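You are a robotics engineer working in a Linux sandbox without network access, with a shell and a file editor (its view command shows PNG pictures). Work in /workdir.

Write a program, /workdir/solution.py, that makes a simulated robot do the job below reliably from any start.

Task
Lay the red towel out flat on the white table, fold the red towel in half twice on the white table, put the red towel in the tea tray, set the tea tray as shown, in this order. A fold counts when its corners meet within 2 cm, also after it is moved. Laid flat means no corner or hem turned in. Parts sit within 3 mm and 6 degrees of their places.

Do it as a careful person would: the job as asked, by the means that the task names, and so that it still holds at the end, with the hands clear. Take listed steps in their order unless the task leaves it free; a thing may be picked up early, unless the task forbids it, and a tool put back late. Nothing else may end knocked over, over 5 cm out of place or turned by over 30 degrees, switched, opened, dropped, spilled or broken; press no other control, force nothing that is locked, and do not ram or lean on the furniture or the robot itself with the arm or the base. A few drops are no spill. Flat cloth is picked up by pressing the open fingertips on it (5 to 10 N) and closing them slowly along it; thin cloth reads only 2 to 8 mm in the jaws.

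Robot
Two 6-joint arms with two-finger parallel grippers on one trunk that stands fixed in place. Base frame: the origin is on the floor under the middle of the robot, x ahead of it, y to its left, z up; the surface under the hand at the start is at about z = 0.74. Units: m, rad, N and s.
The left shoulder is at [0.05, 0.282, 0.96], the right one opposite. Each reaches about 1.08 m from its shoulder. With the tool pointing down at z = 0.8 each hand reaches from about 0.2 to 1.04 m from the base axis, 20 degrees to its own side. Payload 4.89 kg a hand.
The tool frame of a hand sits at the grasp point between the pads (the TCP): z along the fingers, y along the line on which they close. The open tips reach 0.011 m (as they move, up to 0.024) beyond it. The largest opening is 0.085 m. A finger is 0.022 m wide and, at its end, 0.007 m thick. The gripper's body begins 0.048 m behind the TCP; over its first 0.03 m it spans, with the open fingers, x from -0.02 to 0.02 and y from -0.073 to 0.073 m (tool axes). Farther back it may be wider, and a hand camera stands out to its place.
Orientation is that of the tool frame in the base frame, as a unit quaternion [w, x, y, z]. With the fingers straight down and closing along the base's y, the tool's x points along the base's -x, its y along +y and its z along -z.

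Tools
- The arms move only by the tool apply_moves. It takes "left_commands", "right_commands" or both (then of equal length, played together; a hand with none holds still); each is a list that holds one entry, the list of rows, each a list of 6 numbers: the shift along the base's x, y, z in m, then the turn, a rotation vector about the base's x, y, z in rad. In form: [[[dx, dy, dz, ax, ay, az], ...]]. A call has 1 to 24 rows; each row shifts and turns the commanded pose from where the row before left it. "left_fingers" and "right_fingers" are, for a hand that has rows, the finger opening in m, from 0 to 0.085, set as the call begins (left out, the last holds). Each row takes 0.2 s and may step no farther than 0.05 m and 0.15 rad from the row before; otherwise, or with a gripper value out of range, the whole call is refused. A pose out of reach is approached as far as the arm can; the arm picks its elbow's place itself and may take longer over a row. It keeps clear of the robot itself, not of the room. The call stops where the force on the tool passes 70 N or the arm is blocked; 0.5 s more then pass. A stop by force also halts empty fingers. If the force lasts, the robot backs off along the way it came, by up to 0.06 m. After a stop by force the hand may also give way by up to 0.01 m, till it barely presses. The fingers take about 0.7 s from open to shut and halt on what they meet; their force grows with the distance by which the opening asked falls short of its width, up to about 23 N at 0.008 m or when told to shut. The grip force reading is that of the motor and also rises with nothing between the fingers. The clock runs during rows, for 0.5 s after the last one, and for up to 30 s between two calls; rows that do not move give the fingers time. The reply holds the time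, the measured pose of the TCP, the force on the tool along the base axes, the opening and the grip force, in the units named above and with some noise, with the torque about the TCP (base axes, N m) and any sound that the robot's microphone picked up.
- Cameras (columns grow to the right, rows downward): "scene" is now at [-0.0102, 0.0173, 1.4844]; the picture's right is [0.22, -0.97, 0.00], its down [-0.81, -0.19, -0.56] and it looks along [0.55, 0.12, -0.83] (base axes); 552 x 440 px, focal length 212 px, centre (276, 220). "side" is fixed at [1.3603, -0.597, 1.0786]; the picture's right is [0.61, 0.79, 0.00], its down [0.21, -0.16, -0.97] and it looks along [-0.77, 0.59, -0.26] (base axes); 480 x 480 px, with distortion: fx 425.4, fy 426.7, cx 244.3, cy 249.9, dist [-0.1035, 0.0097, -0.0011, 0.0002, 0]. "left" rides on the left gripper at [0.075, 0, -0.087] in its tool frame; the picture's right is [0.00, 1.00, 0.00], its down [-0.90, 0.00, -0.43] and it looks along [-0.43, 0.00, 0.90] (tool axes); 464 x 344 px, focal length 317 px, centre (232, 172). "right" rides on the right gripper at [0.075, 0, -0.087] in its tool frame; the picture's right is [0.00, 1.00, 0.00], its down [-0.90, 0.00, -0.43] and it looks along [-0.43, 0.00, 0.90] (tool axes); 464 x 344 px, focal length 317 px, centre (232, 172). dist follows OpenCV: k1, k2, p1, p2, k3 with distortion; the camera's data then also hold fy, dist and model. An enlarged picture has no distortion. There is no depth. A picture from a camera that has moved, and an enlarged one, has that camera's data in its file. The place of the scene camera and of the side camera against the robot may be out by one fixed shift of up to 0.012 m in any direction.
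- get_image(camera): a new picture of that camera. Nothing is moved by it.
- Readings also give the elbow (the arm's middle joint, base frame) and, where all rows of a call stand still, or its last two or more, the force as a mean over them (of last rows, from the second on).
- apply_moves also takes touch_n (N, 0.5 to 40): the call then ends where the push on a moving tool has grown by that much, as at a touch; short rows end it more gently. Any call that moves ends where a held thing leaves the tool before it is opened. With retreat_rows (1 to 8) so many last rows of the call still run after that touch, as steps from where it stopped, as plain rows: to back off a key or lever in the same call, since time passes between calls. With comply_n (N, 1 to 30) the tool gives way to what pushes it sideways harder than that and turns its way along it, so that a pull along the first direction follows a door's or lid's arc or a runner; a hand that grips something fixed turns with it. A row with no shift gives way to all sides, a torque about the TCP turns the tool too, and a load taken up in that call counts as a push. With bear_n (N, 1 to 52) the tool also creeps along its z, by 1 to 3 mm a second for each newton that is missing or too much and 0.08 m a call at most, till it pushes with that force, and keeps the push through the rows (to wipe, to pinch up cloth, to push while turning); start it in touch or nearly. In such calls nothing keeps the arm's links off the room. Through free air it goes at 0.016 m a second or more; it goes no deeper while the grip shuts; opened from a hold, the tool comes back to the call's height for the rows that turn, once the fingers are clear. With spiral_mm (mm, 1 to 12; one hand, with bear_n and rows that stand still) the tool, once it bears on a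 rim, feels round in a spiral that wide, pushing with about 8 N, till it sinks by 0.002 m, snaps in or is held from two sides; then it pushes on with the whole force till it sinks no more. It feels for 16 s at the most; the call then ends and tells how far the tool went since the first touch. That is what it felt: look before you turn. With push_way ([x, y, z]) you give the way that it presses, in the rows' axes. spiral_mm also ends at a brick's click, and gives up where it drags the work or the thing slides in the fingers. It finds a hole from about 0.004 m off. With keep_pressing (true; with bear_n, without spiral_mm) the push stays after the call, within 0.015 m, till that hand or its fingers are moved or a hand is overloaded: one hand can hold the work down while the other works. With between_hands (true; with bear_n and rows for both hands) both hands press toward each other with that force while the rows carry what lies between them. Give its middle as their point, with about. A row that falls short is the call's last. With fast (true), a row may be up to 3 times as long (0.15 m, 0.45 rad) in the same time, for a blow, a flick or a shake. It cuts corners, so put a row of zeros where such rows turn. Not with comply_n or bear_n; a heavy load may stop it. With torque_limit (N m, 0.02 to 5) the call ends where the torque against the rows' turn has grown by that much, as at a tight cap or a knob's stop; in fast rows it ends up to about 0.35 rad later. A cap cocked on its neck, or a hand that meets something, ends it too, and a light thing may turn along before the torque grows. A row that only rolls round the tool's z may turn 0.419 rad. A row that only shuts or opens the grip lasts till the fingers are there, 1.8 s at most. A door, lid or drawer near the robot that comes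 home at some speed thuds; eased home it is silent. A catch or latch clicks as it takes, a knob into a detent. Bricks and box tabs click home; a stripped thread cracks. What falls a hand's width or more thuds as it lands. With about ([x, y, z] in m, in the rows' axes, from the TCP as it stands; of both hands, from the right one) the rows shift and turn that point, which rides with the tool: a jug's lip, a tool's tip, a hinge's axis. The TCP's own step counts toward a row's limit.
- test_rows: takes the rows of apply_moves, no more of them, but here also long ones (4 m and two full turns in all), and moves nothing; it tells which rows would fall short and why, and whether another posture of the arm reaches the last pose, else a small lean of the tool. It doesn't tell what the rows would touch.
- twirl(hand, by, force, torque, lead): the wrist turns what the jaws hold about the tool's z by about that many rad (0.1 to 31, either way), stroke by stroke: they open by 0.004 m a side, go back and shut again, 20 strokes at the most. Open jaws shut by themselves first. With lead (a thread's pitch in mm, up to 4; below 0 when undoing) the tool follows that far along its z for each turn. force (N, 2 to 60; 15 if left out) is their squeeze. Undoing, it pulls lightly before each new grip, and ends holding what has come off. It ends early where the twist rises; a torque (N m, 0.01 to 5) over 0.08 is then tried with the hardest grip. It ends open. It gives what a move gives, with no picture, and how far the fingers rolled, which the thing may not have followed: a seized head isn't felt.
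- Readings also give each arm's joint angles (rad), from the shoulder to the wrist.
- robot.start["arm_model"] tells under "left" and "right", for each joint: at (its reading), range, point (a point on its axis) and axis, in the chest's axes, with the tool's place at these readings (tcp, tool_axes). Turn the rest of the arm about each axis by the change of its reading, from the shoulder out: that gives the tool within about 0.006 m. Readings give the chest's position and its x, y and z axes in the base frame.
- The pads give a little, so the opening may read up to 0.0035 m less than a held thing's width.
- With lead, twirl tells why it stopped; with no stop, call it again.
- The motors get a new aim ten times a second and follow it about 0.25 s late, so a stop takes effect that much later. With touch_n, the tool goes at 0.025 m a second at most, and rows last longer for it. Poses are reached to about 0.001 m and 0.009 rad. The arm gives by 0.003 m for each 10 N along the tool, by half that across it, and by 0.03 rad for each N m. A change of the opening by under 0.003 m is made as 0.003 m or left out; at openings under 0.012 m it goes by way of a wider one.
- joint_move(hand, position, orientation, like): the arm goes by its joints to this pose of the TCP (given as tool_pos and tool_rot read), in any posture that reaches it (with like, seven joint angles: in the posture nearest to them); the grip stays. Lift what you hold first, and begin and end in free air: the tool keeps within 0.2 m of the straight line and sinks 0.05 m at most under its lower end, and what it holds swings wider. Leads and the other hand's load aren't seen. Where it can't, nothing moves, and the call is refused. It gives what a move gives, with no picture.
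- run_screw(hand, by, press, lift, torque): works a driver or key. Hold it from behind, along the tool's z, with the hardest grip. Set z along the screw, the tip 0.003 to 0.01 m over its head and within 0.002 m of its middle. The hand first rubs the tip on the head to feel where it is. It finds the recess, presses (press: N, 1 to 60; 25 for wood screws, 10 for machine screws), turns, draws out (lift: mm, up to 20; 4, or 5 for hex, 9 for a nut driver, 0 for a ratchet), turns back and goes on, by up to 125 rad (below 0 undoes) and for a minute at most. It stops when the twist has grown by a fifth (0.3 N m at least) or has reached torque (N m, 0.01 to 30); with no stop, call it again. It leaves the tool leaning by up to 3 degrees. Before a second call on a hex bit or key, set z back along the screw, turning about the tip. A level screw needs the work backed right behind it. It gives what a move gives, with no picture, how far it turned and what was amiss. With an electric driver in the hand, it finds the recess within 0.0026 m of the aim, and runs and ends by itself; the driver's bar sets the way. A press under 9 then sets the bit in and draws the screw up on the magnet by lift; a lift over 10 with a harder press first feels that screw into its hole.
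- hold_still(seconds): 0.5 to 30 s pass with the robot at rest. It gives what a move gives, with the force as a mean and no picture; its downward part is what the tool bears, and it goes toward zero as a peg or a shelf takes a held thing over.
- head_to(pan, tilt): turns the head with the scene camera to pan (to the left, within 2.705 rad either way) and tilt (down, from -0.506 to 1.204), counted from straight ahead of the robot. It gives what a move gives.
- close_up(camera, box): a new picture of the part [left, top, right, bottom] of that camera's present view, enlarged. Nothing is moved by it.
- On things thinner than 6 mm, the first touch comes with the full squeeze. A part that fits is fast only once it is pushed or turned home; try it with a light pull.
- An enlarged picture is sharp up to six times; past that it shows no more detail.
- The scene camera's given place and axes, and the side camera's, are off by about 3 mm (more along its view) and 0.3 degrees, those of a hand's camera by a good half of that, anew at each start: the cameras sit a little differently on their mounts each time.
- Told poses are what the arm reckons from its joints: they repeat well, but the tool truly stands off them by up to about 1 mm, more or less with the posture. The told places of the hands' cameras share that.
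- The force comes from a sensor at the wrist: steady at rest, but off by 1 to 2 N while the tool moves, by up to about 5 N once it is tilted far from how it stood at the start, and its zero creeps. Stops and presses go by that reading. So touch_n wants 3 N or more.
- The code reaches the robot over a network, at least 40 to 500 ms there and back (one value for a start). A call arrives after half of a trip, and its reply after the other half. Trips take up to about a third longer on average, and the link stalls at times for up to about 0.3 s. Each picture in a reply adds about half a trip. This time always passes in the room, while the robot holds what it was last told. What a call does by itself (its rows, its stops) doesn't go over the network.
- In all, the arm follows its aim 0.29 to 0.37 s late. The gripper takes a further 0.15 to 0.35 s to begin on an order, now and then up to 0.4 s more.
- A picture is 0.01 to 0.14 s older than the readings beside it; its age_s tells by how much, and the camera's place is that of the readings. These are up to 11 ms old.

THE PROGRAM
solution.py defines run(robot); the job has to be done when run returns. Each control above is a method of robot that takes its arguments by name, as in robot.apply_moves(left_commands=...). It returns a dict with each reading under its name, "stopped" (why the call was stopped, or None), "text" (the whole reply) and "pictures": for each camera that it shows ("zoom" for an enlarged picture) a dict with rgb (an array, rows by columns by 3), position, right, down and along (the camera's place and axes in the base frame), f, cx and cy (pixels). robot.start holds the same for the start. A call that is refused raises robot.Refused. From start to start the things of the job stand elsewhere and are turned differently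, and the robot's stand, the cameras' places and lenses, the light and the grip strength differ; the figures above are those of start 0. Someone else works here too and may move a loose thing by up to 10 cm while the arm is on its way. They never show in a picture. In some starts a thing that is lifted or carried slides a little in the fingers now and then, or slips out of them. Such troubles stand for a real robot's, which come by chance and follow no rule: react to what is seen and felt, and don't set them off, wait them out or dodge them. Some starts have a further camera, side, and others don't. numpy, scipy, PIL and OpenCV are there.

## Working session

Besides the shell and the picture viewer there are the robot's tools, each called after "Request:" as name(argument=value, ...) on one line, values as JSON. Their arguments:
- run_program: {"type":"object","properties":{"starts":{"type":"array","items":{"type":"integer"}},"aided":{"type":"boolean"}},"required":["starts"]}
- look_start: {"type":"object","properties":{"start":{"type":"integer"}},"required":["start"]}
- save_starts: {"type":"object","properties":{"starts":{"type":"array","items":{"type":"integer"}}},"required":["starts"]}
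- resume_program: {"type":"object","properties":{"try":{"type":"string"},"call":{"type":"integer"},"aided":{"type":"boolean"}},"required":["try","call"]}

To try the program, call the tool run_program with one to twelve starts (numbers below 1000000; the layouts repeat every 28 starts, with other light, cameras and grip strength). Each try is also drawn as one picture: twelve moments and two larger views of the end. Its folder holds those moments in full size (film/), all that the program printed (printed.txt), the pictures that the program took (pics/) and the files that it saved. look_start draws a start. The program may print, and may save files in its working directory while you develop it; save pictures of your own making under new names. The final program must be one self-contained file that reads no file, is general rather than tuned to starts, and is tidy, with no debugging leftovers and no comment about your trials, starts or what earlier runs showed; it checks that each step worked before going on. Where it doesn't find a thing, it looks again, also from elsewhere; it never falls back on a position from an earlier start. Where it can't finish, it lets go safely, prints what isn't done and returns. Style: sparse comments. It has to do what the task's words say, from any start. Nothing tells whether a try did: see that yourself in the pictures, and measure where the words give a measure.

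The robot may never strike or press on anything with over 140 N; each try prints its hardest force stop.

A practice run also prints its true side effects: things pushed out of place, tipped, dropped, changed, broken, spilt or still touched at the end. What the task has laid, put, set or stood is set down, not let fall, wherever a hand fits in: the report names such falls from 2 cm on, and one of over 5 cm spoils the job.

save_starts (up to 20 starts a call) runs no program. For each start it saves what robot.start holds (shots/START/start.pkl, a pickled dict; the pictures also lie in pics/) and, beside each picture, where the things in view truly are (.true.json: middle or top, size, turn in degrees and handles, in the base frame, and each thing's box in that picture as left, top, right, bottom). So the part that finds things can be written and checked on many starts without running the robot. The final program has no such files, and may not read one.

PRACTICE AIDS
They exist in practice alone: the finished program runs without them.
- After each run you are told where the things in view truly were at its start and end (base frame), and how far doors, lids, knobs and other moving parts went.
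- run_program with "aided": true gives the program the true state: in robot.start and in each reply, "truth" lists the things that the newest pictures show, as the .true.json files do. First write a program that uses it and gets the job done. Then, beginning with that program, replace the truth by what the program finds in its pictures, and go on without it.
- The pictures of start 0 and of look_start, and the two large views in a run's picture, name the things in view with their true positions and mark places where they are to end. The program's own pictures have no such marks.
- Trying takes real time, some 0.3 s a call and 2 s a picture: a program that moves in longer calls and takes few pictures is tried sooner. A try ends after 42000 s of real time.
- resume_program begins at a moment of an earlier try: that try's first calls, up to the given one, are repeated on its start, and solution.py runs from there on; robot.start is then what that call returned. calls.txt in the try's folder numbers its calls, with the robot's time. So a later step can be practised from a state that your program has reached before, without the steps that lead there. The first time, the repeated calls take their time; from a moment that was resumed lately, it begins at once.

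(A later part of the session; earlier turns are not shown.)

```bash
cd /workdir && cat src/d_towel.py
```

```text
# ---------------------------------------------------------------- handling the towel

Pinch = namedtuple("Pinch", "opening inset")
SHALLOW = Pinch(0.042, 0.037)
DEEP = Pinch(0.048, 0.062)  # since a sharply bent tip keeps its crease
TRAILING = SHORT - 0.04  # cloth that hangs from a held hem
NEAR, FAR = 0.68, 0.99  # the free stretch of the table along x, from the tea set to the end of reach
ROUNDS, PATIENCE = 40, 10  # in all, and of turning the towel over before it is opened out anew
STRAIGHT, BRUSHED = 0.008, 0.013  # most that a flat hem strays from its line, and a tip that was brushed out
PARKED = pose((0.6, 0.27), 1.09)
HELD, BUNCH = 0.0014, 0.0036  # least opening with cloth in the jaws, and with several layers of it
# Height of the hand and its distance from the free end, as shares of the trailing length.
DRAPE = [(1.07, 0.0), (1.0, 0.0), (0.9, 0.2), (0.7, 0.48), (0.5, 0.69), (0.3, 0.85), (0.15, 0.93), (0.0, 1.0)]


def drape(end, way, length, drag):
    """Poses that lower hanging cloth so that its free end is trailed and never pushed."""
    return [shifted(end, -way * (length * (1 - out) + drag * up), length * up) for up, out in DRAPE]


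def within_left_reach(corner):
    return dist(corner.at + 0.035 * corner.inward, (0.06, 0.42)) < 1.0


def table_edge(view):
    """The y of the table's right edge."""
    grid = Grid((0.66, -0.5), (0.95, 0.0), 0.002)
    points = grid.points(TABLE_Z)
    rgb = view.sample(view.rgb, points)
    white = (rgb.max(2) - rgb.min(2) < 0.12 * rgb.max(2)) & (rgb.min(2) > 60) & view.sees(points)
    white = ndimage.binary_opening(white, np.ones((5, 3)))
    rows = white.any(1)
    if rows.mean() < 0.3:
        raise Trouble("the table is not in sight")
    return float(np.percentile(grid.y[white[rows].argmax(1)], 25))


class Towel:
    def __init__(self, arms):
        self.arms = arms
        self.edge = None  # y of the table's right edge
        self.mid = None  # y of the middle of the spread towel
        self.shunned = []  # places by which opening out was begun in vain
        self.bunched = False  # whether it was last begun by several layers
        self.creased = False  # whether a tip had to be brushed out

    def park_left(self):
        if dist(self.arms.pose("left")[:3], PARKED[:3]) > 0.02:
            self.arms.travel({"left": PARKED}, 0.9, fingers=OPEN)

    def is_free(self, at):
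        """Whether a hand can come down there without meeting the tea set or missing the table."""
        return NEAR - 0.015 - 0.06 * (at[1] < self.edge + 0.3) < at[0] < 1.1 and 0 < at[1] - self.edge < 0.54

    def survey(self):
        """The towel's outline, with further looks from elsewhere while it is not on the free stretch."""
        views = []
        for x, aside, lean in ((0.65, 0.0, 0.2), (0.4, -0.08, -0.15), (0.8, 0.12, 0.2)):
            y = aside + (-0.06 if self.mid is None else self.mid)
            self.arms.travel({"left": PARKED, "right": pose((x, y), 1.14, lean=(lean, 0))},
                             0.95, fingers=OPEN, rest=1)
            views.append(self.arms.look("right"))
            try:
                if self.mid is None:
                    self.edge = table_edge(views[-1])
                    self.mid = self.edge + LONG / 2 + 0.022
                shape = Outline(views)
            except Trouble as trouble:
                print("Looking again:", trouble)
                continue
            if shape.area > 0.07 * LONG * SHORT and (len(views) > 1 or shape.middle[0] > NEAR + 0.04):
                return shape
        raise Trouble("the towel is not in sight")

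    def inspect(self, shape):
        """A sharper outline, each hand looking down on its own side."""
        spots = {}
        for hand in HANDS:
            y = self.mid + SIDE[hand] * 0.165
            spots[hand] = pose((min(shape.middle[0] - 0.02, 0.82), y), 1.02, -SIDE[hand] * np.pi / 2,
                               (0.2, SIDE[hand] * 0.1))
        self.arms.travel(spots, 0.9, fingers=OPEN, rest=1)
        return Outline(shape.views + [self.arms.look(hand) for hand in HANDS])

    def touch_pose(self, hand, at, facing):
        """A pose with both fingertips level on the cloth, closing across the way it faces."""
        # The left wrist has to lean away from the leaflet that stands beside the table's free stretch.
        least = min(0.4, 3.5 * (at[1] - self.mid - 0.155) + 1.8 * max(0.0, at[0] - 0.9)) if hand == "left" else -1.0
        liked = np.array([0.0, max(0.0, least + 0.1)])
        options = []
        for swerve in (0, -0.2, 0.2, -0.45, 0.45, -0.8, 0.8):
            for flip in (0, -np.pi, np.pi, -2 * np.pi, 2 * np.pi):
                yaw = bearing(facing) + swerve + flip
                for lean in np.arange(-0.5, 0.51, 0.05):
                    p = pose(at, CLOTH_Z, yaw, lean * heading(yaw))
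                    if p[5] > least:
                        options.append((dist(p[4:], liked) + 1.5 * abs(swerve) + 0.4 * abs(np.sin(flip / 2)), p))
        options = [p for _, p in sorted(options, key=lambda option: option[0]) if can_roll(hand, p)]
        if not options or not self.is_free(at):
            raise Trouble("there is no room for the hand at a corner")
        return next((p for p in options if in_reach(hand, p)), eased(hand, options[0]))

    def pinch(self, spots, opening, newtons):
        """Pinch up the cloth at each spot; tells which hands hold some."""
        arms = self.arms
        short_by = 0.013 * (opening / OPEN) ** 2
        arms.move({hand: [shifted(p, z=0.04), shifted(p, z=0.003 - short_by)]
                   for hand, p in spots.items()}, speed=0.12, fingers=opening)
        arms.grip(spots, opening, 4, bear_n=newtons)
        arms.grip(spots, 0.0, 4, bear_n=newtons)
        arms.play({hand: [[0, 0, 0.012, 0, 0, 0]] * 2 for hand in spots})
        return [hand for hand in spots if arms.width(hand) > HELD + 0.0004]

    def take(self, corners, shape, pinch=SHALLOW):
        """Take a corner in each of the given hands."""
        corners = dict(corners)
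        opening, inset = pinch

        def spots():
            return {hand: self.touch_pose(hand, c.at + inset * heading(bearing(c.inward) + 0.22 * c.side),
                                          hem_way(c, c.side)) for hand, c in corners.items()}

        for _ in range(3):
            self.arms.travel({hand: shifted(p, z=0.12) for hand, p in spots().items()},
                             0.88, fingers=OPEN, rest=1)
            for hand, expected in corners.items():
                close = Outline(shape.views + [self.arms.look(hand)])
                near = [c._replace(side=expected.side) for c in close.corners(widest=3.0)
                        if dist(c.at, expected.at) < 0.05]
                if not near:
                    raise Trouble("a corner is not where it was")
                corners[hand] = min(near, key=lambda c: c.angle + 20 * dist(c.at, expected.at))
            for hand in self.pinch(spots(), opening, 8):
                del corners[hand]
            if not corners:
                return
            self.arms.grip(corners, opening, 2)
            opening, inset = opening + 0.006, inset + 0.004
        raise Trouble("a corner could not be pinched")

    def holding(self, hands):
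        if any(self.arms.width(hand) < HELD for hand in hands):
            raise Trouble("the towel slipped out of the fingers")

    def carry(self, paths, speed=0.15, **options):
        self.arms.move(paths, speed, **options)
        self.holding(paths)

    def stretch(self, x, z, yaws, most):
        """Lift the towel in both hands and draw it taut; tells the gap between the hands."""
        arms = self.arms
        gap = min(dist(arms.pose("left")[:3], arms.pose("right")[:3]), most) - 0.015
        left = self.mid + 0.2
        self.carry({"left": pose((x, left), z, yaws["left"], (0, 0.15)),
                    "right": pose((x, left - gap), z, yaws["right"])}, rest=2)
        taut = arms.feel("right", shifted(arms.pose("right"), (gap - most) * Y), 3.0)
        self.holding(HANDS)
        return dist(*(arms.pose(hand)[:2] for hand in HANDS)) - 0.006 * taut

    def trail(self, end, z, leans, way, drag):
        """Draw the held hem taut and trail the towel onto the table, the hem's middle ending at a place."""
        yaws = {hand: -SIDE[hand] * np.pi / 2 for hand in HANDS}
        gap = self.stretch(np.clip(end[0] - way * (TRAILING + drag), NEAR + 0.06, 0.88), CLOTH_Z + SHORT + 0.01,
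                           yaws, LONG - 0.03)
        paths = {hand: drape(pose(end + SIDE[hand] * gap / 2 * Y, z, yaws[hand], lean), way * X, TRAILING, drag)
                 for hand, lean in zip(HANDS, leans)}
        self.carry({hand: path[0] for hand, path in paths.items()}, rest=3)
        self.carry(paths, 0.13)

    def lay_away(self, corners, shape):
        """Take a hem and carry it away, so that the opposite hem lands near and straight."""
        self.take(corners, shape)
        self.trail((FAR, self.mid + 0.012), CLOTH_Z + 0.008, ((0.5, 0.4), (0.35, 0)), 1, FAR - NEAR + 0.015 - TRAILING)
        self.arms.grip(HANDS, 0.03, 3)
        self.arms.shift(HANDS, 0.02 * X, 0.07)

    def lay_toward(self, corners, shape):
        """Take the straight near hem, trail the towel out beyond it and wipe the pinches flat."""
        arms, opening = self.arms, SHALLOW.opening
        pull, back = opening / 2 + 0.015, 0.016
        self.take(corners, shape)
        self.trail((NEAR + 0.03 + pull - back, self.mid), CLOTH_Z + 0.017, ((0, 0.25), (0, 0)), -1, 0.08)
        arms.shift(HANDS, back * X, -0.014, speed=0.05)
        for part in (0.0, 0.6, 1.0):
            arms.grip(HANDS, part * opening, 3, bear_n=6)
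        arms.play({hand: [[-pull / 4, 0.001 * SIDE[hand], 0, 0, 0, 0]] * 4 for hand in HANDS}, bear_n=4)
        arms.shift(HANDS, z=0.07)

    def left_view(self):
        self.arms.travel({"left": pose((0.77, self.mid + 0.14), 1.07, -np.pi / 2, (0.1, 0.08))},
                         0.9, fingers=OPEN, rest=1)
        return Outline([self.arms.look("left")])

    def best_hem(self, shape, corners, liked, least=0.45):
        """Two corners with a long hem lying on top between them; of two hems the near (1) or the far (-1)."""
        best, best_rank = None, -np.inf
        for left, right in permutations(corners, 2):
            length, way = dist(left.at, right.at), unit(left.at - right.at)
            if not 0.34 < length < LONG + 0.03 or way[1] < 0.5 or not within_left_reach(left):
                continue
            line = np.linspace(right.at, left.at, 21)[3:-2]
            for side in (1, -1):
                inward = -side * left_of(way)
                bare = np.mean(TOP.at(shape.mask, line - 0.04 * inward) < 0.5)
                score = min(shape.along_stripes(line + 0.035 * inward, way), bare + 0.45)
                score -= sum(0.25 * max(0.0, c.angle - 1.7) for c in (left, right)) + 1.5 * max(0, 0.43 - length)
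                if score > least and score + 0.25 * side * liked > best_rank:
                    best_rank = score + 0.25 * side * liked
                    best = {"left": left._replace(side=side), "right": right._replace(side=-side)}
        return best

    def free_corners(self, shape, widest):
        return [c for c in shape.corners(widest=widest) if self.is_free(c.at + 0.035 * c.inward)]

    def far_tips(self, shape):
        """Corners that the left hand can take without meeting the right one."""
        held = self.arms.pose("right")[:2]
        return [c for c in self.free_corners(shape, 2.7) if within_left_reach(c) and c.at[1] > held[1] + 0.15
                and dist(c.at + DEEP.inset * c.inward, held) > 0.17]

    def hang_out(self, end, length, yaw):
        """Let the towel hang from the right hand; tells the path that trails it toward the table's edge."""
        path = drape(pose(end, CLOTH_Z + 0.01, yaw), unit((-0.2, -1)), length, 0.12)
        self.park_left()
        self.carry({"right": [shifted(self.arms.pose("right"), z=0.2), path[0]]}, 0.22, rest=3)
        return path

    def draw_out(self, yaw):
        """Trail the towel out till its far end has room for the left hand; tells what that hand sees."""
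        path = self.hang_out((0.7, self.mid - 0.45), 0.5, yaw)
        for part in (path[:5], path[5], path[6]):
            self.carry({"right": part}, 0.18)
            shape = self.left_view()
            if self.far_tips(shape):
                break
        return shape

    def lay_diagonal(self, way, twist):
        """Draw two opposite corners apart and lay them down, the two loose ones trailing."""
        most = np.hypot(LONG, SHORT) - SHALLOW.inset - DEEP.inset
        yaws = {"left": -np.pi / 2, "right": np.pi / 2 + twist}
        gap = self.stretch(0.82 - 0.06 * way, CLOTH_Z + 0.28, yaws, most)
        end = np.array([0.85 + 0.12 * way, self.mid + 0.185])
        ends = {"left": pose(end, CLOTH_Z + 0.01, yaws["left"], (0.3, 0.35) if way > 0 else (0, 0.2)),
                "right": pose(end - gap * Y, CLOTH_Z + 0.02, yaws["right"])}
        self.carry({hand: drape(p, way * X, 0.24, 0.035) for hand, p in ends.items()})
        self.arms.grip(["left"], 0.05, 3)
        return end, gap > LONG - 0.04

    def open_out(self, shape):
        """From a heap: take a corner, then the one opposite, till a long hem lies bare."""
        arms = self.arms
        tips = self.free_corners(shape, 3.0)
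        if not tips:
            return self.fetch(shape)
        first = shape.with_side(min(tips, key=lambda c: c.angle - 6 * dist(c.at, shape.middle)
                                    + 12 * max(0, c.at[0] - 0.95, c.at[1] - 0.15, self.mid - 0.23 - c.at[1])
                                    + 3 * sum(dist(c.at, at) < 0.07 for at in self.shunned)))
        self.shunned.append(first.at)
        self.park_left()
        self.take({"right": first}, shape)
        self.bunched = arms.width("right") > BUNCH and not self.bunched
        twist = -first.side * np.pi / 4
        tips, wrong, way = [], None, -1
        for least in () if self.bunched else (0.2, 0.2, -0.3):
            if not tips:
                shape = self.draw_out(0.8 + twist)
                self.shunned.clear()
                tips = self.far_tips(shape)
            if not tips:
                break
            held = arms.pose("right")[:2]
            self.take({"left": max(tips, key=lambda c: dist(c.at, held) - 0.04 * c.angle
                                   - 0.1 * (wrong is not None and dist(c.at, wrong) < 0.08))}, shape, DEEP)
            laid, opposite = self.lay_diagonal(way, twist)
            wrong, way = (None, -way) if opposite else (laid, -1)
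            shape = self.left_view()
            in_hand = Corner(arms.pose("right")[:2] - 0.03 * Y, Y, 0.0)
            loose = [c for c in self.free_corners(shape, 2.6)
                     if dist(c.at, in_hand.at) > 0.12 and not (opposite and dist(c.at, laid) < 0.1)]
            hem = self.best_hem(shape, loose + [in_hand], -1, least if opposite else 0.45)
            if hem:
                if hem["right"].at is in_hand.at:
                    del hem["right"]
                else:
                    arms.grip(["right"], 0.05, 3)
                return self.lay_away(hem, shape)
            tips = self.far_tips(shape)
        self.shunned.append(np.array([0.73, self.edge + 0.04]))
        self.carry({"right": self.hang_out(self.shunned[-1], 0.33, 0.8 + twist)}, 0.18)
        arms.grip(["right"], 0.05, 3)

    def fetch(self, shape):
        """Bring the towel back to the free stretch, held anywhere."""
        arms = self.arms
        depth = cv2.distanceTransform(shape.mask.astype(np.uint8), cv2.DIST_L2, 5)
        depth *= (TOP.y > self.edge + 0.02) & ((TOP.y < self.edge + 0.25) | (TOP.x[:, None] > NEAR))
        if not depth.any():
            raise Trouble("the towel is out of reach")
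        spot = eased("right", pose(TOP.place(np.unravel_index(depth.argmax(), depth.shape)), CLOTH_Z))
        arms.travel({"right": shifted(spot, z=0.1)}, 0.9, fingers=0.06)
        arms.feel("right", shifted(spot, z=-0.01), 6)
        for opening in (0.06, 0.0):
            arms.grip(["right"], opening, 4, bear_n=8)
        self.carry({"right": [shifted(spot, z=0.4), pose((0.8, self.mid - 0.05), CLOTH_Z + 0.4)]})
        self.let_go()

    def is_flat(self, shape, slack=BRUSHED):
        frame = shape.frame()
        lack = np.tile([SHORT, LONG], 2) - sides(frame)
        return lack[0::2].max() < 0.011 and lack[1::2].max() < 0.015 and shape.dents(frame).max() < slack

    def near_hem_is_straight(self, shape, slack):
        frame = shape.frame()
        return shape.dents(frame)[[0, 3]].max() < slack and sides(frame)[3] > LONG - 0.018

    def hooked(self, shape, among):
        """The corners where just the tip is turned in."""
        frame = shape.frame()
        return [k for k in among if STRAIGHT <= shape.dents(frame)[k] < 0.026
                and shape.dents(frame, 0.045)[k] < STRAIGHT and self.is_free(frame[k] + 0.04 * bisector(frame, k))]

    def brush(self, shape, k):
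        """Hold the towel down with one hand and sweep the other's fingertips out over a corner."""
        arms, frame = self.arms, shape.frame()
        holder, wiper = HANDS if k < 2 else HANDS[::-1]
        inward, inset = bisector(frame, k), 2 * shape.dents(frame)[k] + 0.024
        end = eased(wiper, pose(frame[k], CLOTH_Z + 0.006, -SIDE[wiper] * np.pi / 2,
                                (0.5 * (k == 2), 0.4 * (wiper == "left"))))
        spots = {holder: pose(frame[k] + 0.33 * unit(frame.mean(0) - frame[k] + 0.2 * inward),
                              CLOTH_Z + 0.006, -SIDE[holder] * np.pi / 2),
                 wiper: shifted(end, inset * inward)}
        arms.travel({hand: shifted(p, z=0.03) for hand, p in spots.items()}, 0.86, fingers=0.0)
        arms.move(spots, 0.08)
        arms.grip(HANDS, 0.0, 6, bear_n=5)
        arms.play({wiper: [[0, 0, 0.0045, 0, 0, 0]] + [[*(-inward * inset / 8), 0, 0, 0, 0]] * 8})
        arms.shift(HANDS, z=0.07)
        self.creased = True

    def let_go(self):
        """Bring whatever cloth is held down to the table and open the hands."""
        arms = self.arms
        hands = [hand for hand in HANDS if HELD < arms.width(hand) < 0.016]
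        if not hands:
            return
        for hand in set(HANDS) - set(hands):
            arms.travel({hand: pose((0.6, 0.27 * SIDE[hand]), 1.09)}, 0.95, fingers=OPEN)
        gap = min(dist(*(arms.pose(hand)[:2] for hand in HANDS)), 0.4) if len(hands) == 2 else 0.0
        paths = {}
        for hand in hands:
            here = arms.pose(hand)
            end = pose((NEAR + 0.06, self.mid + SIDE[hand] * gap / 2), CLOTH_Z + 0.015, here[3],
                       (0, 0.25 * (hand == "left")))
            paths[hand] = [shifted(here, z=max(0.03, 1.0 - here[2]))] + drape(end, -X, 0.2, 0.0)
        arms.move(paths, 0.18)
        arms.grip(hands, 0.05, 3)

    def lay_flat(self):
        """Turn the towel over by its near hem till that hem lands straight, then lay it out by that hem."""
        patience, laid, hooks, before = PATIENCE, None, [], 1.0
        for _ in range(ROUNDS):
            try:
                self.let_go()
                shape = self.survey()
                covered, slack = shape.area / (LONG * SHORT), BRUSHED if hooks else STRAIGHT
                if covered > 0.75:
                    shape = self.inspect(shape)
                    if laid == "toward" and self.is_flat(shape, slack):
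                        return shape
                trailed = {"away": (0, 3), "toward": range(4)}.get(laid, ())
                hooks = self.hooked(shape, trailed) if covered > 0.75 and not hooks else []
                for k in hooks:
                    self.brush(shape, k)
                if hooks:
                    continue
                hopeful = patience > 0 and covered > min(0.66, before + 0.08)
                hem = hopeful and self.best_hem(shape, self.free_corners(shape, 2.6), 1)
                patience, before = (patience - 1, covered) if hem else (PATIENCE, 0.0)
                ready = laid == "away" and covered > 0.75 and self.near_hem_is_straight(shape, slack)
                laid = "toward" if hem and ready and hem["left"].side > 0 else "away"
                if not hem:
                    self.open_out(shape)
                elif laid == "toward":
                    self.lay_toward(hem, shape)
                else:
                    self.lay_away(hem, shape)
            except Trouble as trouble:
                print("Trying again:", trouble)
                patience, laid = patience - 2, None
        raise Trouble("the towel does not lie flat")
```

```bash
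cd /workdir && cat src/e_fold.py src/g_run.py
```

```text
# ---------------------------------------------------------------- folding

JUT = 0.022  # how far the folded towel is pushed over the table's edge
CREASE = 0.042  # opening for pinching up the first crease
HEMWARD = 0.025  # the strip's end is held nearer to its loose hems, which sag more than its crease


def ends(frame):
    """The middles of a frame's right and left sides."""
    return (frame[0] + frame[1]) / 2, (frame[2] + frame[3]) / 2


class Folder(Towel):
    def close_view(self, at, height=0.44):
        """The outline of the folded towel, from straight above."""
        self.arms.travel({"left": PARKED, "right": viewpoint("right", at, height)}, 0.9, fingers=OPEN, rest=1)
        return Outline([self.arms.look("right")], CLOTH_Z + 0.002)

    def look_again(self):
        self.let_go()
        shape = self.survey()
        return self.inspect(shape) if shape.area > 0.4 * LONG * SHORT else self.close_view(shape.middle)

    def fold_lengthwise(self, shape):
        """Pinch up both ends of the long middle line, and lay the two halves down as one."""
        arms = self.arms
        right, left = ends(shape.frame())
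        half = dist(left, right) / 2 - 0.022

        def bar(middle, z, angle=np.pi / 2, tilt=0.0):
            return {hand: pose(middle + SIDE[hand] * half * heading(angle), z, angle - np.pi * (hand == "right"),
                               (tilt, 0.35 * (hand == "left"))) for hand in HANDS}

        def carry(steps, **options):
            self.carry({hand: [step[hand] for step in steps] for hand in HANDS}, 0.12, **options)

        spots = bar((left + right) / 2, CLOTH_Z, bearing(left - right))
        arms.travel({hand: shifted(p, z=0.1) for hand, p in spots.items()}, 0.88, fingers=CREASE)
        empty = dict(spots)
        for newtons in (8, 10, 10):
            if empty:
                for hand in self.pinch(empty, CREASE, newtons):
                    del empty[hand]
        if empty:
            raise Trouble("the crease could not be pinched")
        length = (SHORT - CREASE) / 2
        end = np.array([NEAR + 0.045 + CREASE / 2, self.mid])
        path = drape(pose(end, CLOTH_Z + 0.013), -X, length, 0.06)
        top = CLOTH_Z + length + 0.03
        carry([{hand: shifted(p, z=top - CLOTH_Z) for hand, p in spots.items()}, bar(path[0][:2], top, tilt=0.3)], rest=4)
        carry([bar(p[:2], p[2], tilt=tilt) for p, tilt in zip(path, np.linspace(0.3, 0.5, len(path)))])
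        arms.grip(HANDS, 0.02, 3)
        arms.shift(HANDS, -0.035 * X, 0.05, speed=0.1)
        return self.inspect(self.close_view(end + 0.5 * length * X))

    def push(self, start, by):
        """Press on the folded towel with open fingers and move it along the table."""
        arms = self.arms
        arms.travel({"left": PARKED, "right": shifted(start, z=0.02)}, 0.86, fingers=OPEN)
        arms.feel("right", shifted(start, z=-0.012), 3)
        arms.grip(["right"], OPEN, 3, bear_n=4)
        count = int(np.linalg.norm(by) / 0.008) + 1
        arms.play({"right": [[*(by / count), 0, 0, 0, 0]] * count}, bear_n=4)
        arms.shift(["right"], z=0.08)

    def slide_out(self, shape, length):
        """Slide the towel till its right end juts over the table's edge."""
        for slack in (0.004, 0.004, 0.007, 0.01, 0.013):
            right, left = ends(shape.frame())
            by = (self.edge - JUT + length - left[1]) * Y
            if abs(by[1]) < slack:
                return shape
            spot = pose((right[0], self.edge + 0.035 - min(by[1], 0.0)), CLOTH_Z - 0.008, np.pi / 2)
            self.push(spot, by)
            shape = self.close_view(shape.middle + by)
        raise Trouble("the towel does not slide to the table's edge")

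    def back_off(self):
        """Let go of the jutting end and bring the hand up."""
        here = self.arms.pose("right")
        self.arms.grip(["right"], 0.05, 3)
        self.arms.move({"right": [shifted(here, -0.06 * Y), pose(here[:2] - 0.1 * Y, 0.9, 0.0, (0, 0.8))]})

    def take_end(self, shape, length, aside=0.0):
        """Take the right end by its faces; tells where the fingertips are, and the place across from them."""
        arms = self.arms
        for _ in range(3):
            shape = self.slide_out(shape, length)
            right, left = ends(shape.frame() + aside * X)
            way = unit(left - right)
            at = right + way * (self.edge - 0.003 - right[1]) / way[1]
            yaw = bearing(way) - np.pi / 2
            jaws = pose(at, TABLE_Z + 0.003, yaw, 1.4 * way)
            arms.move({"right": [pose(at - 0.1 * way, 0.9, yaw, 0.8 * way), shifted(jaws, -0.08 * way)]}, fingers=0.07)
            arms.move({"right": jaws}, 0.08)
            arms.grip(["right"], 0.0, 5)
            if arms.width("right") > HELD:
                return at, left
            self.back_off()
            shape = self.close_view(shape.middle)
        raise Trouble("the towel's end could not be taken")

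    def left_end(self, near):
        """The middle of the strip's left end and the way it points, as the left hand sees them."""
        self.arms.move({"left": viewpoint("left", near, 0.3, -0.8)}, rest=1)
        mask = Outline([self.arms.look("left")], CLOTH_Z + 0.002).mask
        frame = Shape(mask & (TOP.y > TOP.y[mask.any(0)].max() - 0.11), "towel").frame()
        return ends(frame)[1], unit(left_of(frame[2] - frame[3]) + ends(frame)[1] - ends(frame)[0])

    def fold_crosswise(self, shape):
        """Take the strip's right end, draw the strip to the edge and lay that end on the other."""
        arms = self.arms
        length = dist(*ends(shape.frame()))
        at, end = self.take_end(shape, length, HEMWARD)
        clamped, way = length - dist(at, end), unit(end - at)
        end = end - way * (end[1] - self.edge - length / 2 - 0.035)

        def over(back, up, lean):
            return pose(end - back * way, CLOTH_Z + up, bearing(way) - np.pi / 2, lean * way)

        free, half, last = length - clamped, length / 2, clamped + 0.009
        self.carry({"right": [over(free, 0.02, 1.35), over(free - 0.04, 0.07, 0.9), over(free - 0.12, 0.14, 0.4)]}, 0.1)
        end, way = self.left_end(end)
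        end = end + HEMWARD * X
        self.park_left()
        self.carry({"right": [over(half, half - clamped - 0.01, -0.1), over(0.15, 0.12, -0.6),
                              over(last + 0.04, 0.06, -0.8), over(last, 0.035, -0.8)]}, 0.1)
        self.carry({"right": over(last, 0.012, -0.8)}, 0.06)
        arms.grip(["right"], 0.022, 3)
        arms.shift(["right"], 0.05 * way, 0.055, speed=0.08)
        return self.close_view(end - way * half / 2)

    def hang(self, shape):
        """Take the folded towel by its fold and lift it till it hangs; tells where it lay along x."""
        x = self.take_end(shape, LONG / 2)[0][0]
        self.carry({"right": [pose((x, self.edge + out), TABLE_Z + up, 0.0, (0, lean)) for out, up, lean in
                              ((0.0, 0.03, 1.3), (0.03, 0.1, 1.0), (0.09, 0.17, 0.5), (0.14, 0.26, 0.0))]}, 0.12)
        return x

    def settle(self, shape):
        """Let tucked corners fall out by hanging the folded towel, and lay it back."""
        x = self.hang(shape)
        path = drape(pose((x, self.edge - 0.003), CLOTH_Z + 0.003), -Y, LONG / 2 - JUT, 0.1)
        self.carry({"right": shifted(path[0], z=0.025)}, rest=4)
        self.carry({"right": [p + pose((0, 0), 0, lean=tilt * Y)
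                              for p, tilt in zip(path, np.linspace(0.0, 1.4, len(path)))]}, 0.1)
        self.back_off()
        return self.close_view(np.array([x, self.edge + LONG / 4 - JUT]))

    def put_in(self, shape, middle, angle, floor):
        """Lay the folded towel in the tray, whose long way is at an angle."""
        arms = self.arms
        self.hang(shape)
        length, way = LONG / 2 - JUT, heading(angle)
        top = floor + length + 0.05
        path = drape(pose(middle + (LONG / 4 - JUT) * way, floor + 0.014, angle + np.pi / 2), way, length, 0.07)
        self.carry({"right": shifted(path[0], z=top - path[0][2])}, 0.15, rest=4)
        self.carry({"right": [p + pose((0, 0), 0, lean=-tilt * way)
                              for p, tilt in zip(path, np.linspace(0.0, 0.7, len(path)))]}, 0.1)
        arms.grip(["right"], 0.022, 3)
        arms.shift(["right"], 0.05 * way, 0.055, speed=0.08)

    def is_folded(self, shape, length, slack=0.016):
        """Whether the layers lie so truly on each other that the outline has the size of one."""
        frame = shape.frame()
        more = sides(frame)
        more = np.roll(more, int(more[0] > more[1])) - np.tile((SHORT / 2, length), 2)
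        return -0.02 < more.min() and more.max() < slack and shape.dents(frame).max() < slack

    def fold_again(self, shape):
        """The second fold, shaken out where corners may be tucked in."""
        shape = self.fold_crosswise(shape)
        for doubtful in (self.creased, False):
            if (doubtful or not self.is_folded(shape, LONG / 2)) and self.is_folded(shape, LONG / 2, 0.05):
                shape = self.settle(shape)
        return shape


# ---------------------------------------------------------------- the job

STEPS = ["lay the towel flat", "fold it once", "fold it again", "put it in the tray", "set the tray"]


def stow_towel(towel, tea, done):
    """Flatten, fold and put in the towel. A step that fails is tried again if the one before still holds."""

    def put_in(shape):
        tea.take_stock()
        bay, way = tea.on_tray(TOWEL_BAY), wrap(2 * tea.angle) / 2
        towel.put_in(towel.close_view(shape.middle), bay + 0.008 * heading(way), way, TRAY_FLOOR + 0.002)
        return towel.close_view(bay)

    actions = [None, towel.fold_lengthwise, towel.fold_again, put_in]
    results = [towel.is_flat,
               lambda shape: towel.is_folded(shape, LONG, 0.014),
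               lambda shape: towel.is_folded(shape, LONG / 2) and shape.middle[0] > NEAR,
               lambda shape: towel.is_folded(shape, LONG / 2, 0.02) and tea.contains(shape.rim)]
    for _ in range(20):
        if not done:
            shape = towel.lay_flat()
            done.append(STEPS[0])
        step = len(done)
        try:
            shape = actions[step](shape)
        except Trouble as trouble:
            print("Looking again:", trouble)
            shape = None
            with suppress(Trouble):
                shape = towel.look_again()
        if shape and results[step](shape):
            done.append(STEPS[step])
        elif not (shape and results[step - 1](shape)):
            print("Starting over, as this failed:", STEPS[step])
            done.clear()
        if len(done) == len(results):
            return
    raise Trouble("the towel does not stay folded")


def run(robot):
    arms, done = Arms(robot), []
    towel = Folder(arms)
    try:
        towel.survey()
        tea = TeaSet(arms, towel.edge)
        stow_towel(towel, tea, done)
        tea.set_tray()
        done.append(STEPS[-1])
    except Trouble as trouble:
        print("Stopped:", trouble)
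        with suppress(Trouble):
            towel.let_go()
        with suppress(Trouble):
            arms.move({hand: shifted(arms.pose(hand), z=max(0.0, 1.0 - arms.pose(hand)[2])) for hand in HANDS},
                      fingers=OPEN)
    print("Not done: " + ", ".join(STEPS[len(done):]) if len(done) < len(STEPS) else "Done.")
```

```bash
cd /workdir && cat src/f_tea.py
```

```text
# ---------------------------------------------------------------- seeing the tea set

TRAY, TRAY_FLOOR, TRAY_TOP = 0.29, TABLE_Z + 0.004, TABLE_Z + 0.024
# circle: height and radius of its plainest edge; hold: the fingertips' height on it; seated: its foot's z in place
Kind = namedtuple("Kind", "name circle radius tall hold seated")
Thing = namedtuple("Thing", "kind at")
HOLDER = Kind("glass holder", (0.028, 0.0227), 0.024, 0.03, 0.010, TRAY_FLOOR)
GLASS = Kind("tea glass", (0.079, 0.024), 0.025, 0.08, 0.05, TRAY_FLOOR + 0.005)
SHAKER = Kind("sugar shaker", (0.047, 0.025), 0.028, 0.064, 0.019, TRAY_FLOOR)
FALLEN = Kind("fallen glass", None, 0.045, 0.05, 0.008, None)
RING = Kind("ring", (0.008, 0.027), 0.029, 0.01, None, TRAY_FLOOR)
WIDE_RING = RING._replace(circle=(0.008, 0.031))
COUNT = {HOLDER: 3, GLASS: 3, SHAKER: 1}
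RINGS = np.array([[-0.105, 0.101], [-0.04, 0.101], [0.025, 0.101], [0.099, 0.101]])  # from the tray's middle
TOWEL_BAY = np.array([0.0, -0.043])


def stencil(size, grid):
    """Offsets from the middle cell of a patch of the grid."""
    reach = int(size / grid.step)
    return np.moveaxis(np.mgrid[-reach:reach + 1, -reach:reach + 1], 0, -1) * grid.step


def likeness(views, kind, grid, base):
    """For each cell, how well the edges in the views run along the circle of a thing standing there."""
    height, radius = kind.circle
    points = grid.points(base + height)
    edges, count = 0.0, 0.0
    for view in views:
        image = np.sqrt(view.sample(view.rgb, points) + 20)
        gx, gy = (ndimage.gaussian_filter(image, (0.8, 0.8, 0), order=o) for o in ((1, 0, 0), (0, 1, 0)))
        sees = ndimage.binary_erosion(view.sees(points), iterations=3)
        edges = edges + sees * ((gx + 1j * gy) ** 2).sum(2) / ((gx ** 2 + gy ** 2).sum(2) + 0.015)
        count = count + sees
    offsets = stencil(radius + 0.004, grid) @ [1, 1j]
    ring = np.exp(-((abs(offsets) - radius) / grid.step) ** 2)
    kernel = ring / ring.sum() * np.exp(-2j * np.angle(offsets))
    return signal.fftconvolve(edges / np.maximum(count, min(2, len(views))), kernel, "same").real


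def peak(score, grid):
    """The place and the value of a score's summit."""
    top = np.array(np.unravel_index(score.argmax(), score.shape))
    low = np.maximum(top - 3, 0)
    patch = score[low[0]:top[0] + 4, low[1]:top[1] + 4]
    return grid.place(low + ndimage.center_of_mass(np.maximum(patch - score.max() + 0.15, 0))), float(score.max())


def golden(r, g, b):
    return (g - b > 0.28 * (r + 20)) & (g > 0.6 * r)


def teal(r, g, b):
    return np.minimum(g, b) > 1.3 * r + 6


def crimson(r, g, b):
    return (r > 1.4 * np.maximum(g, b) + 8) & (g < 1.3 * b + 10)


def pale_blue(r, g, b):
    return (np.minimum(g, b) > 1.02 * r + 1) & (g < 1.3 * r)


def share(views, grid, z, colour):
    """For each cell, the share of the views that see it in a colour."""
    points = grid.points(z)
    sees = [view.sees(points) for view in views]
    hits = [seen & colour(*np.moveaxis(view.sample(view.rgb, points), 2, 0)) for view, seen in zip(views, sees)]
    return (np.sum(hits, 0) / np.maximum(np.sum(sees, 0), 1)).astype(np.float32)


def beyond_tray(offsets, angle):
    """How far outside the tray's rim places lie, given from its middle."""
    return abs(offsets @ turn(z=angle)[:2, :2]).max(-1) - TRAY / 2


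def find_tray(views, grid):
    """The middle of the golden square and the bearing of one of its sides."""
    gold = share(views, grid, TRAY_TOP - 0.003, golden)

    def fit(angle):
        out = beyond_tray(stencil(0.75 * TRAY, grid), angle)
        band = -np.sign(out) * (abs(out) < 0.008)
        return *peak(signal.fftconvolve(gold, 2 * band / abs(band).sum(), "same"), grid), angle

    angle = max(map(fit, np.linspace(-0.8, 0.8, 33)), key=lambda f: f[1])[2]
    middle, score, angle = max(map(fit, angle + np.linspace(-0.04, 0.04, 9)), key=lambda f: f[1])
    if score < 0.25:
        raise Trouble("the tray is not in sight")
    return middle, angle


def find_things(views, grid, middle, angle):
    cells = grid.points(0)[..., :2]
    on_tray = beyond_tray(cells - middle, angle) < 0
    scores = {kind: np.where(on_tray, likeness(views, kind, grid, kind.seated), likeness(views, kind, grid, TABLE_Z))
              for kind in (GLASS, SHAKER, HOLDER)}
    scores[SHAKER] += np.minimum(cv2.blur(share(views, grid, TABLE_Z + 0.03, teal), (61, 61)), 0.05) * 6 - 0.25
    scores[HOLDER] -= 0.5 * cv2.blur(share(views, grid, TABLE_Z + 0.03, golden), (31, 31))
    things = []
    for kind, score in scores.items():
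        for _ in range(COUNT[kind]):
            for other in things:
                score[np.linalg.norm(cells - other.at, axis=2) < 0.04] = 0
            if score.max() > 0.52:
                things.append(Thing(kind, peak(score, grid)[0]))
    return things


def find_fallen(views, grid):
    """The red band of a glass that lies on its side and the bearing of its rim, if there is one."""
    band, body, rim = (share(views, grid, TABLE_Z + 0.035, colour) for colour in (crimson, pale_blue, golden))

    def fit(angle):
        along, across = np.moveaxis(stencil(0.06, grid) @ turn(z=angle)[:2, :2], 2, 0)

        def mean(image, middle, half):
            part = (abs(across) < 0.014) & (abs(along + middle) < half)
            return np.maximum(signal.fftconvolve(image, part / part.sum(), "same"), 0)

        score = np.cbrt(mean(band, 0, 0.003) * mean(body, -0.026, 0.018) * mean(body, 0.015, 0.007))
        return *peak(score * (0.8 + 0.2 * mean(rim, 0.029, 0.003)), grid), angle

    at, score, angle = max(map(fit, np.arange(-np.pi, np.pi, 0.1)), key=lambda f: f[1])
    return (at, angle) if score > 0.4 else None


# ---------------------------------------------------------------- setting the tray

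Job = namedtuple("Job", "kind ring seat")
JOBS = [Job(HOLDER, k, RING) for k in range(3)] + [Job(GLASS, k, HOLDER) for k in range(3)] + [Job(SHAKER, 3, WIDE_RING)]
OVER_ALL = TABLE_Z + 0.11
ALOFT = pose((0.7, 0.3), 1.4, lean=(0.8, 0))  # the left upper arm upright, out of the right wrist's way


def off_line(point, a, b):
    along = np.clip((point - a) @ (b - a) / max(dist(a, b) ** 2, 1e-9), 0, 1)
    return dist(point, a + along * (b - a))


class TeaSet:
    """The right hand's work at the tray."""

    def __init__(self, arms, edge):
        self.arms, self.edge = arms, edge
        self.middle = self.angle = None
        self.things, self.fallen = [], None
        self.bias = np.zeros(2)  # of the hand camera, at yaw 0
        self.done = []

    def on_tray(self, offset, angle=None):
        return self.middle + turn(z=self.angle if angle is None else angle)[:2, :2] @ offset

    def floor(self, at):
        return TRAY_FLOOR if beyond_tray(at - self.middle, self.angle) < 0 else TABLE_Z

    def contains(self, places):
        return self.middle is not None and beyond_tray(places - self.middle, self.angle).max() < 0

    def in_place(self, job):
        """Whether the last survey shows the part at its ring; a glass hides its holder."""
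        return any(dist(t.at, self.on_tray(RINGS[job.ring])) < 0.012 for t in self.things
                   if t.kind == job.kind or (t.kind, job.kind) == (GLASS, HOLDER))

    def survey(self, aside=0.0):
        """Find the tray and the parts in views along the parts' row and over the tray."""
        arms, views = self.arms, []
        arms.travel({"left": ALOFT}, 0.9, fingers=OPEN)
        row = [(x + aside, 0.45, 0.99 + abs(aside)) for x in np.linspace(0.66, 0.3, 5)]
        for x, y, z in row + [(x, 0.3, 1.03) for x in ((0.38, 0.56, 0.7) if aside else (0.38,))]:
            arms.travel({"right": pose((x, self.edge + y), z, -1.35, (0, 0.12))}, 0.95, fingers=OPEN, rest=1)
            views.append(arms.look("right"))
        coarse = Grid((0.15, self.edge - 0.05), (0.85, self.edge + 0.58), 0.002)
        self.middle, angle = find_tray(views, coarse)
        grid = Grid((0.2, self.edge), (0.8, self.edge + 0.58), 0.001)
        angles = wrap(angle + np.arange(4) * np.pi / 2)
        if self.angle is None:
            rings = ndimage.maximum_filter(likeness(views, RING, grid, TRAY_FLOOR), 21)
            self.angle = max(angles, key=lambda a: grid.at(rings, [self.on_tray(r, a) for r in RINGS[:3]]).sum())
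        self.angle = min(angles, key=lambda a: abs(wrap(a - self.angle)))
        fallen = find_fallen(views, coarse)
        self.things = [t for t in find_things(views, grid, self.middle, self.angle)
                       if not fallen or dist(t.at, fallen[0]) > 0.035]
        self.fallen = fallen if sum(t.kind == GLASS for t in self.things) < COUNT[GLASS] else None
        self.done = [job for job in self.done if self.in_place(job)]

    def take_stock(self):
        """Survey, and again from elsewhere while something is missing."""
        for aside in (0.0, 0.045, -0.02):
            try:
                self.survey(aside)
            except Trouble as trouble:
                print("Looking again:", trouble)
                continue
            if self.fallen or len(self.things) + sum(job.kind == GLASS for job in self.done) >= len(JOBS):
                return
        if self.middle is None:
            raise Trouble("the tray is not in sight")

    def sight(self, kind, at, base, yaw):
        """The exact middle of a thing that is under the hand."""
        grid = Grid(at - 0.06, at + 0.06, 0.001)
        views = [self.arms.look("right")]
        score = likeness(views, kind, grid, base)
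        if kind is SHAKER:
            # Its body, seen past the lid, makes a second circle.
            score -= 3 * cv2.blur(share(views, grid, base + kind.circle[0], teal), (33, 33))
        found, score = peak(score * (np.linalg.norm(grid.points(0)[..., :2] - at, axis=2) < 0.024), grid)
        if score < 0.42:
            raise Trouble(f"the {kind.name} is not where it was")
        return found - turn(z=yaw)[:2, :2] @ self.bias

    def pinpoint(self, kind, at, base, yaw):
        for _ in range(2):
            self.arms.travel({"right": pose(at, max(OVER_ALL, base + kind.tall + 0.055), yaw)}, OVER_ALL,
                             fingers=OPEN, rest=2)
            at, before = self.sight(kind, at, base, yaw), at
            if dist(at, before) < 0.012:
                break
        return at

    def calibrate(self):
        """Find the hand camera's error from two opposite looks at one ring."""
        back, front = (self.pinpoint(RING, self.on_tray(RINGS[2]), TRAY_FLOOR, yaw) for yaw in (np.pi, 0.0))
        if dist(back, front) > 0.016:
            raise Trouble("two looks at a ring disagree")
        self.bias += (front - back) / 2

    def roomy_yaw(self, kind, at, base):
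        """The yaw at which the fingers around a part keep clearest of its neighbours."""

        def room(yaw):
            least = 0.012
            for other in self.things:
                rise = TABLE_Z + other.kind.tall + 0.005 - base - kind.hold
                if rise > 0 and dist(other.at, at) > 0.02:
                    hand = np.interp(rise, (0.02, 0.045, 0.07), (0.012, 0.018, 0.022)), \
                        kind.radius + np.interp(rise, (0.02, 0.045, 0.07), (0.018, 0.036, 0.046))
                    beyond = abs((other.at - at) @ turn(z=yaw)[:2, :2]) - hand
                    least = min(least, np.linalg.norm(np.maximum(beyond, 0)) - other.kind.radius)
            return least - 0.002 * abs(yaw - 0.2 * (at[0] < 0.3))

        return max(np.arange(-0.6, 2.6, 0.1), key=room)

    def carry_height(self, kind, start, via, goal):
        """The least height of a part's foot on a way between two places."""
        height = TRAY_TOP + 0.02
        for other in self.things:
            gap = min(off_line(other.at, start, via), off_line(other.at, via, goal)) - other.kind.radius
            top = TABLE_Z + other.kind.tall + 0.008
            if dist(other.at, start) > 0.02 and gap < 0.08:
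                height = max(height, top + 0.008 if gap < kind.radius + 0.012 else top - kind.hold - 0.01)
        return height

    def holding(self, kind):
        least, most = (0.028, 0.052) if kind is FALLEN else (2 * kind.radius - 0.008, 2 * kind.radius + 0.004)
        if not least < self.arms.width("right") < most:
            raise Trouble(f"the {kind.name} is not in the fingers")

    def close_on(self, kind, grasp):
        arms = self.arms
        if arms.feel("right", grasp, 5):
            if arms.pose("right")[2] > grasp[2] + 0.012:
                raise Trouble(f"the fingers met something at the {kind.name}")
            arms.shift(["right"], z=0.002)
        arms.grip(["right"], 0.0, 4)
        self.holding(kind)

    def pick(self, part):
        arms, kind, base = self.arms, part.kind, self.floor(part.at)
        if any(dist(part.at, self.on_tray(ring)) < 0.012 for ring in RINGS):
            base = kind.seated
        yaw = self.roomy_yaw(kind, part.at, base)
        at = self.pinpoint(kind, part.at, base, yaw)
        arms.move({"right": pose(at, OVER_ALL - 0.018, yaw)}, 0.15, fingers=2 * kind.radius + 0.014)
        low = pose(at, base + kind.tall + 0.012, yaw)
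        if arms.pose("right")[2] > low[2] + 0.005 and arms.feel("right", low, 5):
            raise Trouble(f"the fingers met something over the {kind.name}")
        if dist(self.sight(kind, at, base, yaw), at) > 0.005:
            raise Trouble(f"the {kind.name} has moved")
        self.close_on(kind, pose(at, base + kind.hold, yaw))
        self.things = [t for t in self.things if t is not part]
        return at

    def set_down(self, kind, at, base, rim, yaw):
        """Lower the held part till it stands; tells whether it got past a rim."""
        arms = self.arms

        def past_rim():
            return arms.pose("right")[2] - kind.hold < rim - 0.005

        arms.move({"right": pose(at, rim + kind.hold + 0.012, yaw)}, 0.1, rest=1)
        self.holding(kind)
        arms.feel("right", pose(at, base + kind.hold - 0.012, yaw), 4, 0.012)
        if rim > base and not past_rim():
            arms.grip(["right"], None, 4, bear_n=8, spiral_mm=4)
        return past_rim()

    def open_hand(self):
        arms = self.arms
        arms.grip(["right"], min(arms.width("right") + 0.011, OPEN), 3)
        arms.move({"right": shifted(arms.pose("right"), z=0.03)}, 0.08)

    def let_go(self):
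        """Open the hand, first lowering what it still grips till that stands."""
        arms, here = self.arms, self.arms.pose("right")
        if arms.width("right") > 0.02 and arms.now["right_grasp_force"] > 8:
            arms.feel("right", pose(here, self.floor(here[:2]) + 0.004, here[3], here[4:]), 4)
        self.open_hand()

    def release(self, kind, at):
        self.open_hand()
        self.things.append(Thing(kind, at))
        return self.things[-1]

    def carry(self, kind, start, goal, yaw):
        """Bring the held part over a place, going round tall things rather than over them."""
        here = self.arms.pose("right")
        vias = [(start + goal) / 2] + [np.array([goal[0], y]) for y in np.linspace(goal[1], start[1], 5)[1:]]
        via = min(vias, key=lambda via: self.carry_height(kind, start, via, goal))
        z = self.carry_height(kind, start, via, goal) + kind.hold
        self.arms.move({"right": [pose(here, z, here[3]), pose(via, z, (here[3] + yaw) / 2), pose(goal, z, yaw)]}, 0.12)
        self.holding(kind)

    def take_fallen(self, at, angle):
        """Grip a lying glass at its waist; tells whether its rim is on the camera's side."""
        arms = self.arms
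        pan = arm_span("right", pose(at, OVER_ALL))[1]

        def facing(rim_side):
            return pan + np.clip(wrap(angle + np.pi * rim_side - pan), -2.85, 2.85)

        rim_side = at[1] - 0.11 * np.sin(facing(True)) < self.edge + 0.54
        for z in (OVER_ALL + 0.02, OVER_ALL - 0.015):
            arms.travel({"right": pose(at, z, facing(rim_side))}, z, fingers=OPEN, rest=2)
            found = find_fallen([arms.look("right")], Grid(at - 0.1, at + 0.1, 0.002))
            if not found:
                raise Trouble("the fallen glass is not where it was")
            at, angle = found
        waist = at - 0.012 * heading(angle)
        arms.move({"right": pose(waist, OVER_ALL - 0.02, facing(rim_side))}, 0.1, fingers=0.058)
        self.close_on(FALLEN, pose(waist, self.floor(waist) + FALLEN.hold, facing(rim_side)))
        return rim_side

    def stand_up(self):
        """Carry the fallen glass to the table's edge and stand it there with the hand level."""
        arms = self.arms
        spot = np.array([max(0.7, self.middle[0] + 0.28), self.edge + 0.065])
        if not self.take_fallen(*self.fallen):
            self.carry(FALLEN, arms.pose("right")[:2], spot + 0.1 * Y, np.pi)
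            self.set_down(FALLEN, spot + 0.1 * Y, TABLE_Z, TABLE_Z, np.pi)
            self.open_hand()
            self.take_fallen(spot + 0.1 * Y, np.pi)
        self.carry(FALLEN, arms.pose("right")[:2], spot, -np.pi / 2)
        level = pose(spot, TABLE_Z + 0.036, -np.pi / 2, (0, 1.52))
        arms.move({"right": [pose(spot, TABLE_Z + 0.07, -np.pi / 2, (0, 0.6)), shifted(level, z=0.025)]}, 0.1, rest=2)
        self.holding(FALLEN)
        arms.feel("right", shifted(level, z=-0.012), 3, 0.012)
        arms.grip(["right"], 0.07, 4)
        arms.move({"right": [shifted(level, -0.07 * Y), pose(spot - 0.07 * Y, 0.92, -np.pi / 2, (0, 0.7)),
                             pose(spot, 0.92, -np.pi / 2)]}, 0.12)
        self.things.append(Thing(GLASS, spot - 0.014 * Y))

    def set_aside(self, kind, start):
        """Stand the held part on a free patch of the table."""
        spots = [np.array([x, self.edge + 0.42]) for x in np.arange(0.3, 0.7, 0.02)]
        spot = max(spots, key=lambda at: min([0.1, beyond_tray(at - self.middle, self.angle) + 0.04]
                                             + [dist(at, t.at) for t in self.things]) - 0.01 * dist(at, start))
        yaw = self.roomy_yaw(kind, spot, TABLE_Z)
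        self.carry(kind, start, spot, yaw)
        self.set_down(kind, spot, TABLE_Z, TABLE_Z, yaw)
        return self.release(kind, spot)

    def bring(self, job):
        kind, seat = job.kind, self.on_tray(RINGS[job.ring])
        taken = [self.on_tray(RINGS[other.ring]) for other in self.done if other.kind == kind]
        free = [t for t in self.things if t.kind == kind and all(dist(t.at, at) > 0.02 for at in taken)]
        if not free:
            raise Trouble(f"no {kind.name} is in sight")
        part = min(free, key=lambda t: dist(t.at, seat) + 2 * abs(t.at[1] - seat[1]))
        if dist(part.at, seat) < 0.05:
            part = self.set_aside(kind, self.pick(part))
        yaw = wrap(2 * self.angle) / 2
        seat = self.pinpoint(job.seat, seat, TRAY_FLOOR, yaw)
        for allowed in (0.0018, 0.0025, 0.003):
            self.carry(kind, self.pick(part), seat, yaw)
            if not self.set_down(kind, seat, kind.seated, TRAY_FLOOR + job.seat.tall, yaw):
                self.set_aside(kind, seat)
                raise Trouble(f"the {kind.name} did not go into its place")
            part = self.release(kind, seat)
            miss = self.pinpoint(kind, seat, kind.seated, yaw) - seat
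            if np.linalg.norm(miss) < 0.003:
                self.bias[1] += 0.5 * miss @ left_of(heading(yaw))
            if np.linalg.norm(miss) < allowed:
                return
        raise Trouble(f"the {kind.name} is off its place")

    def set_tray(self):
        """Bring the parts that are not in place, till a survey shows them all there."""
        for _ in range(8):
            self.take_stock()
            if len(self.done) == len(JOBS):
                return
            try:
                if not self.bias.any():
                    self.calibrate()
                if self.fallen:
                    self.stand_up()
                for job in JOBS:
                    if job not in self.done:
                        self.bring(job)
                        self.done.append(job)
            except Trouble as trouble:
                print("Trying again:", trouble)
                self.let_go()
        raise Trouble("these are not in place: " + ", ".join(job.kind.name for job in JOBS if job not in self.done))
```

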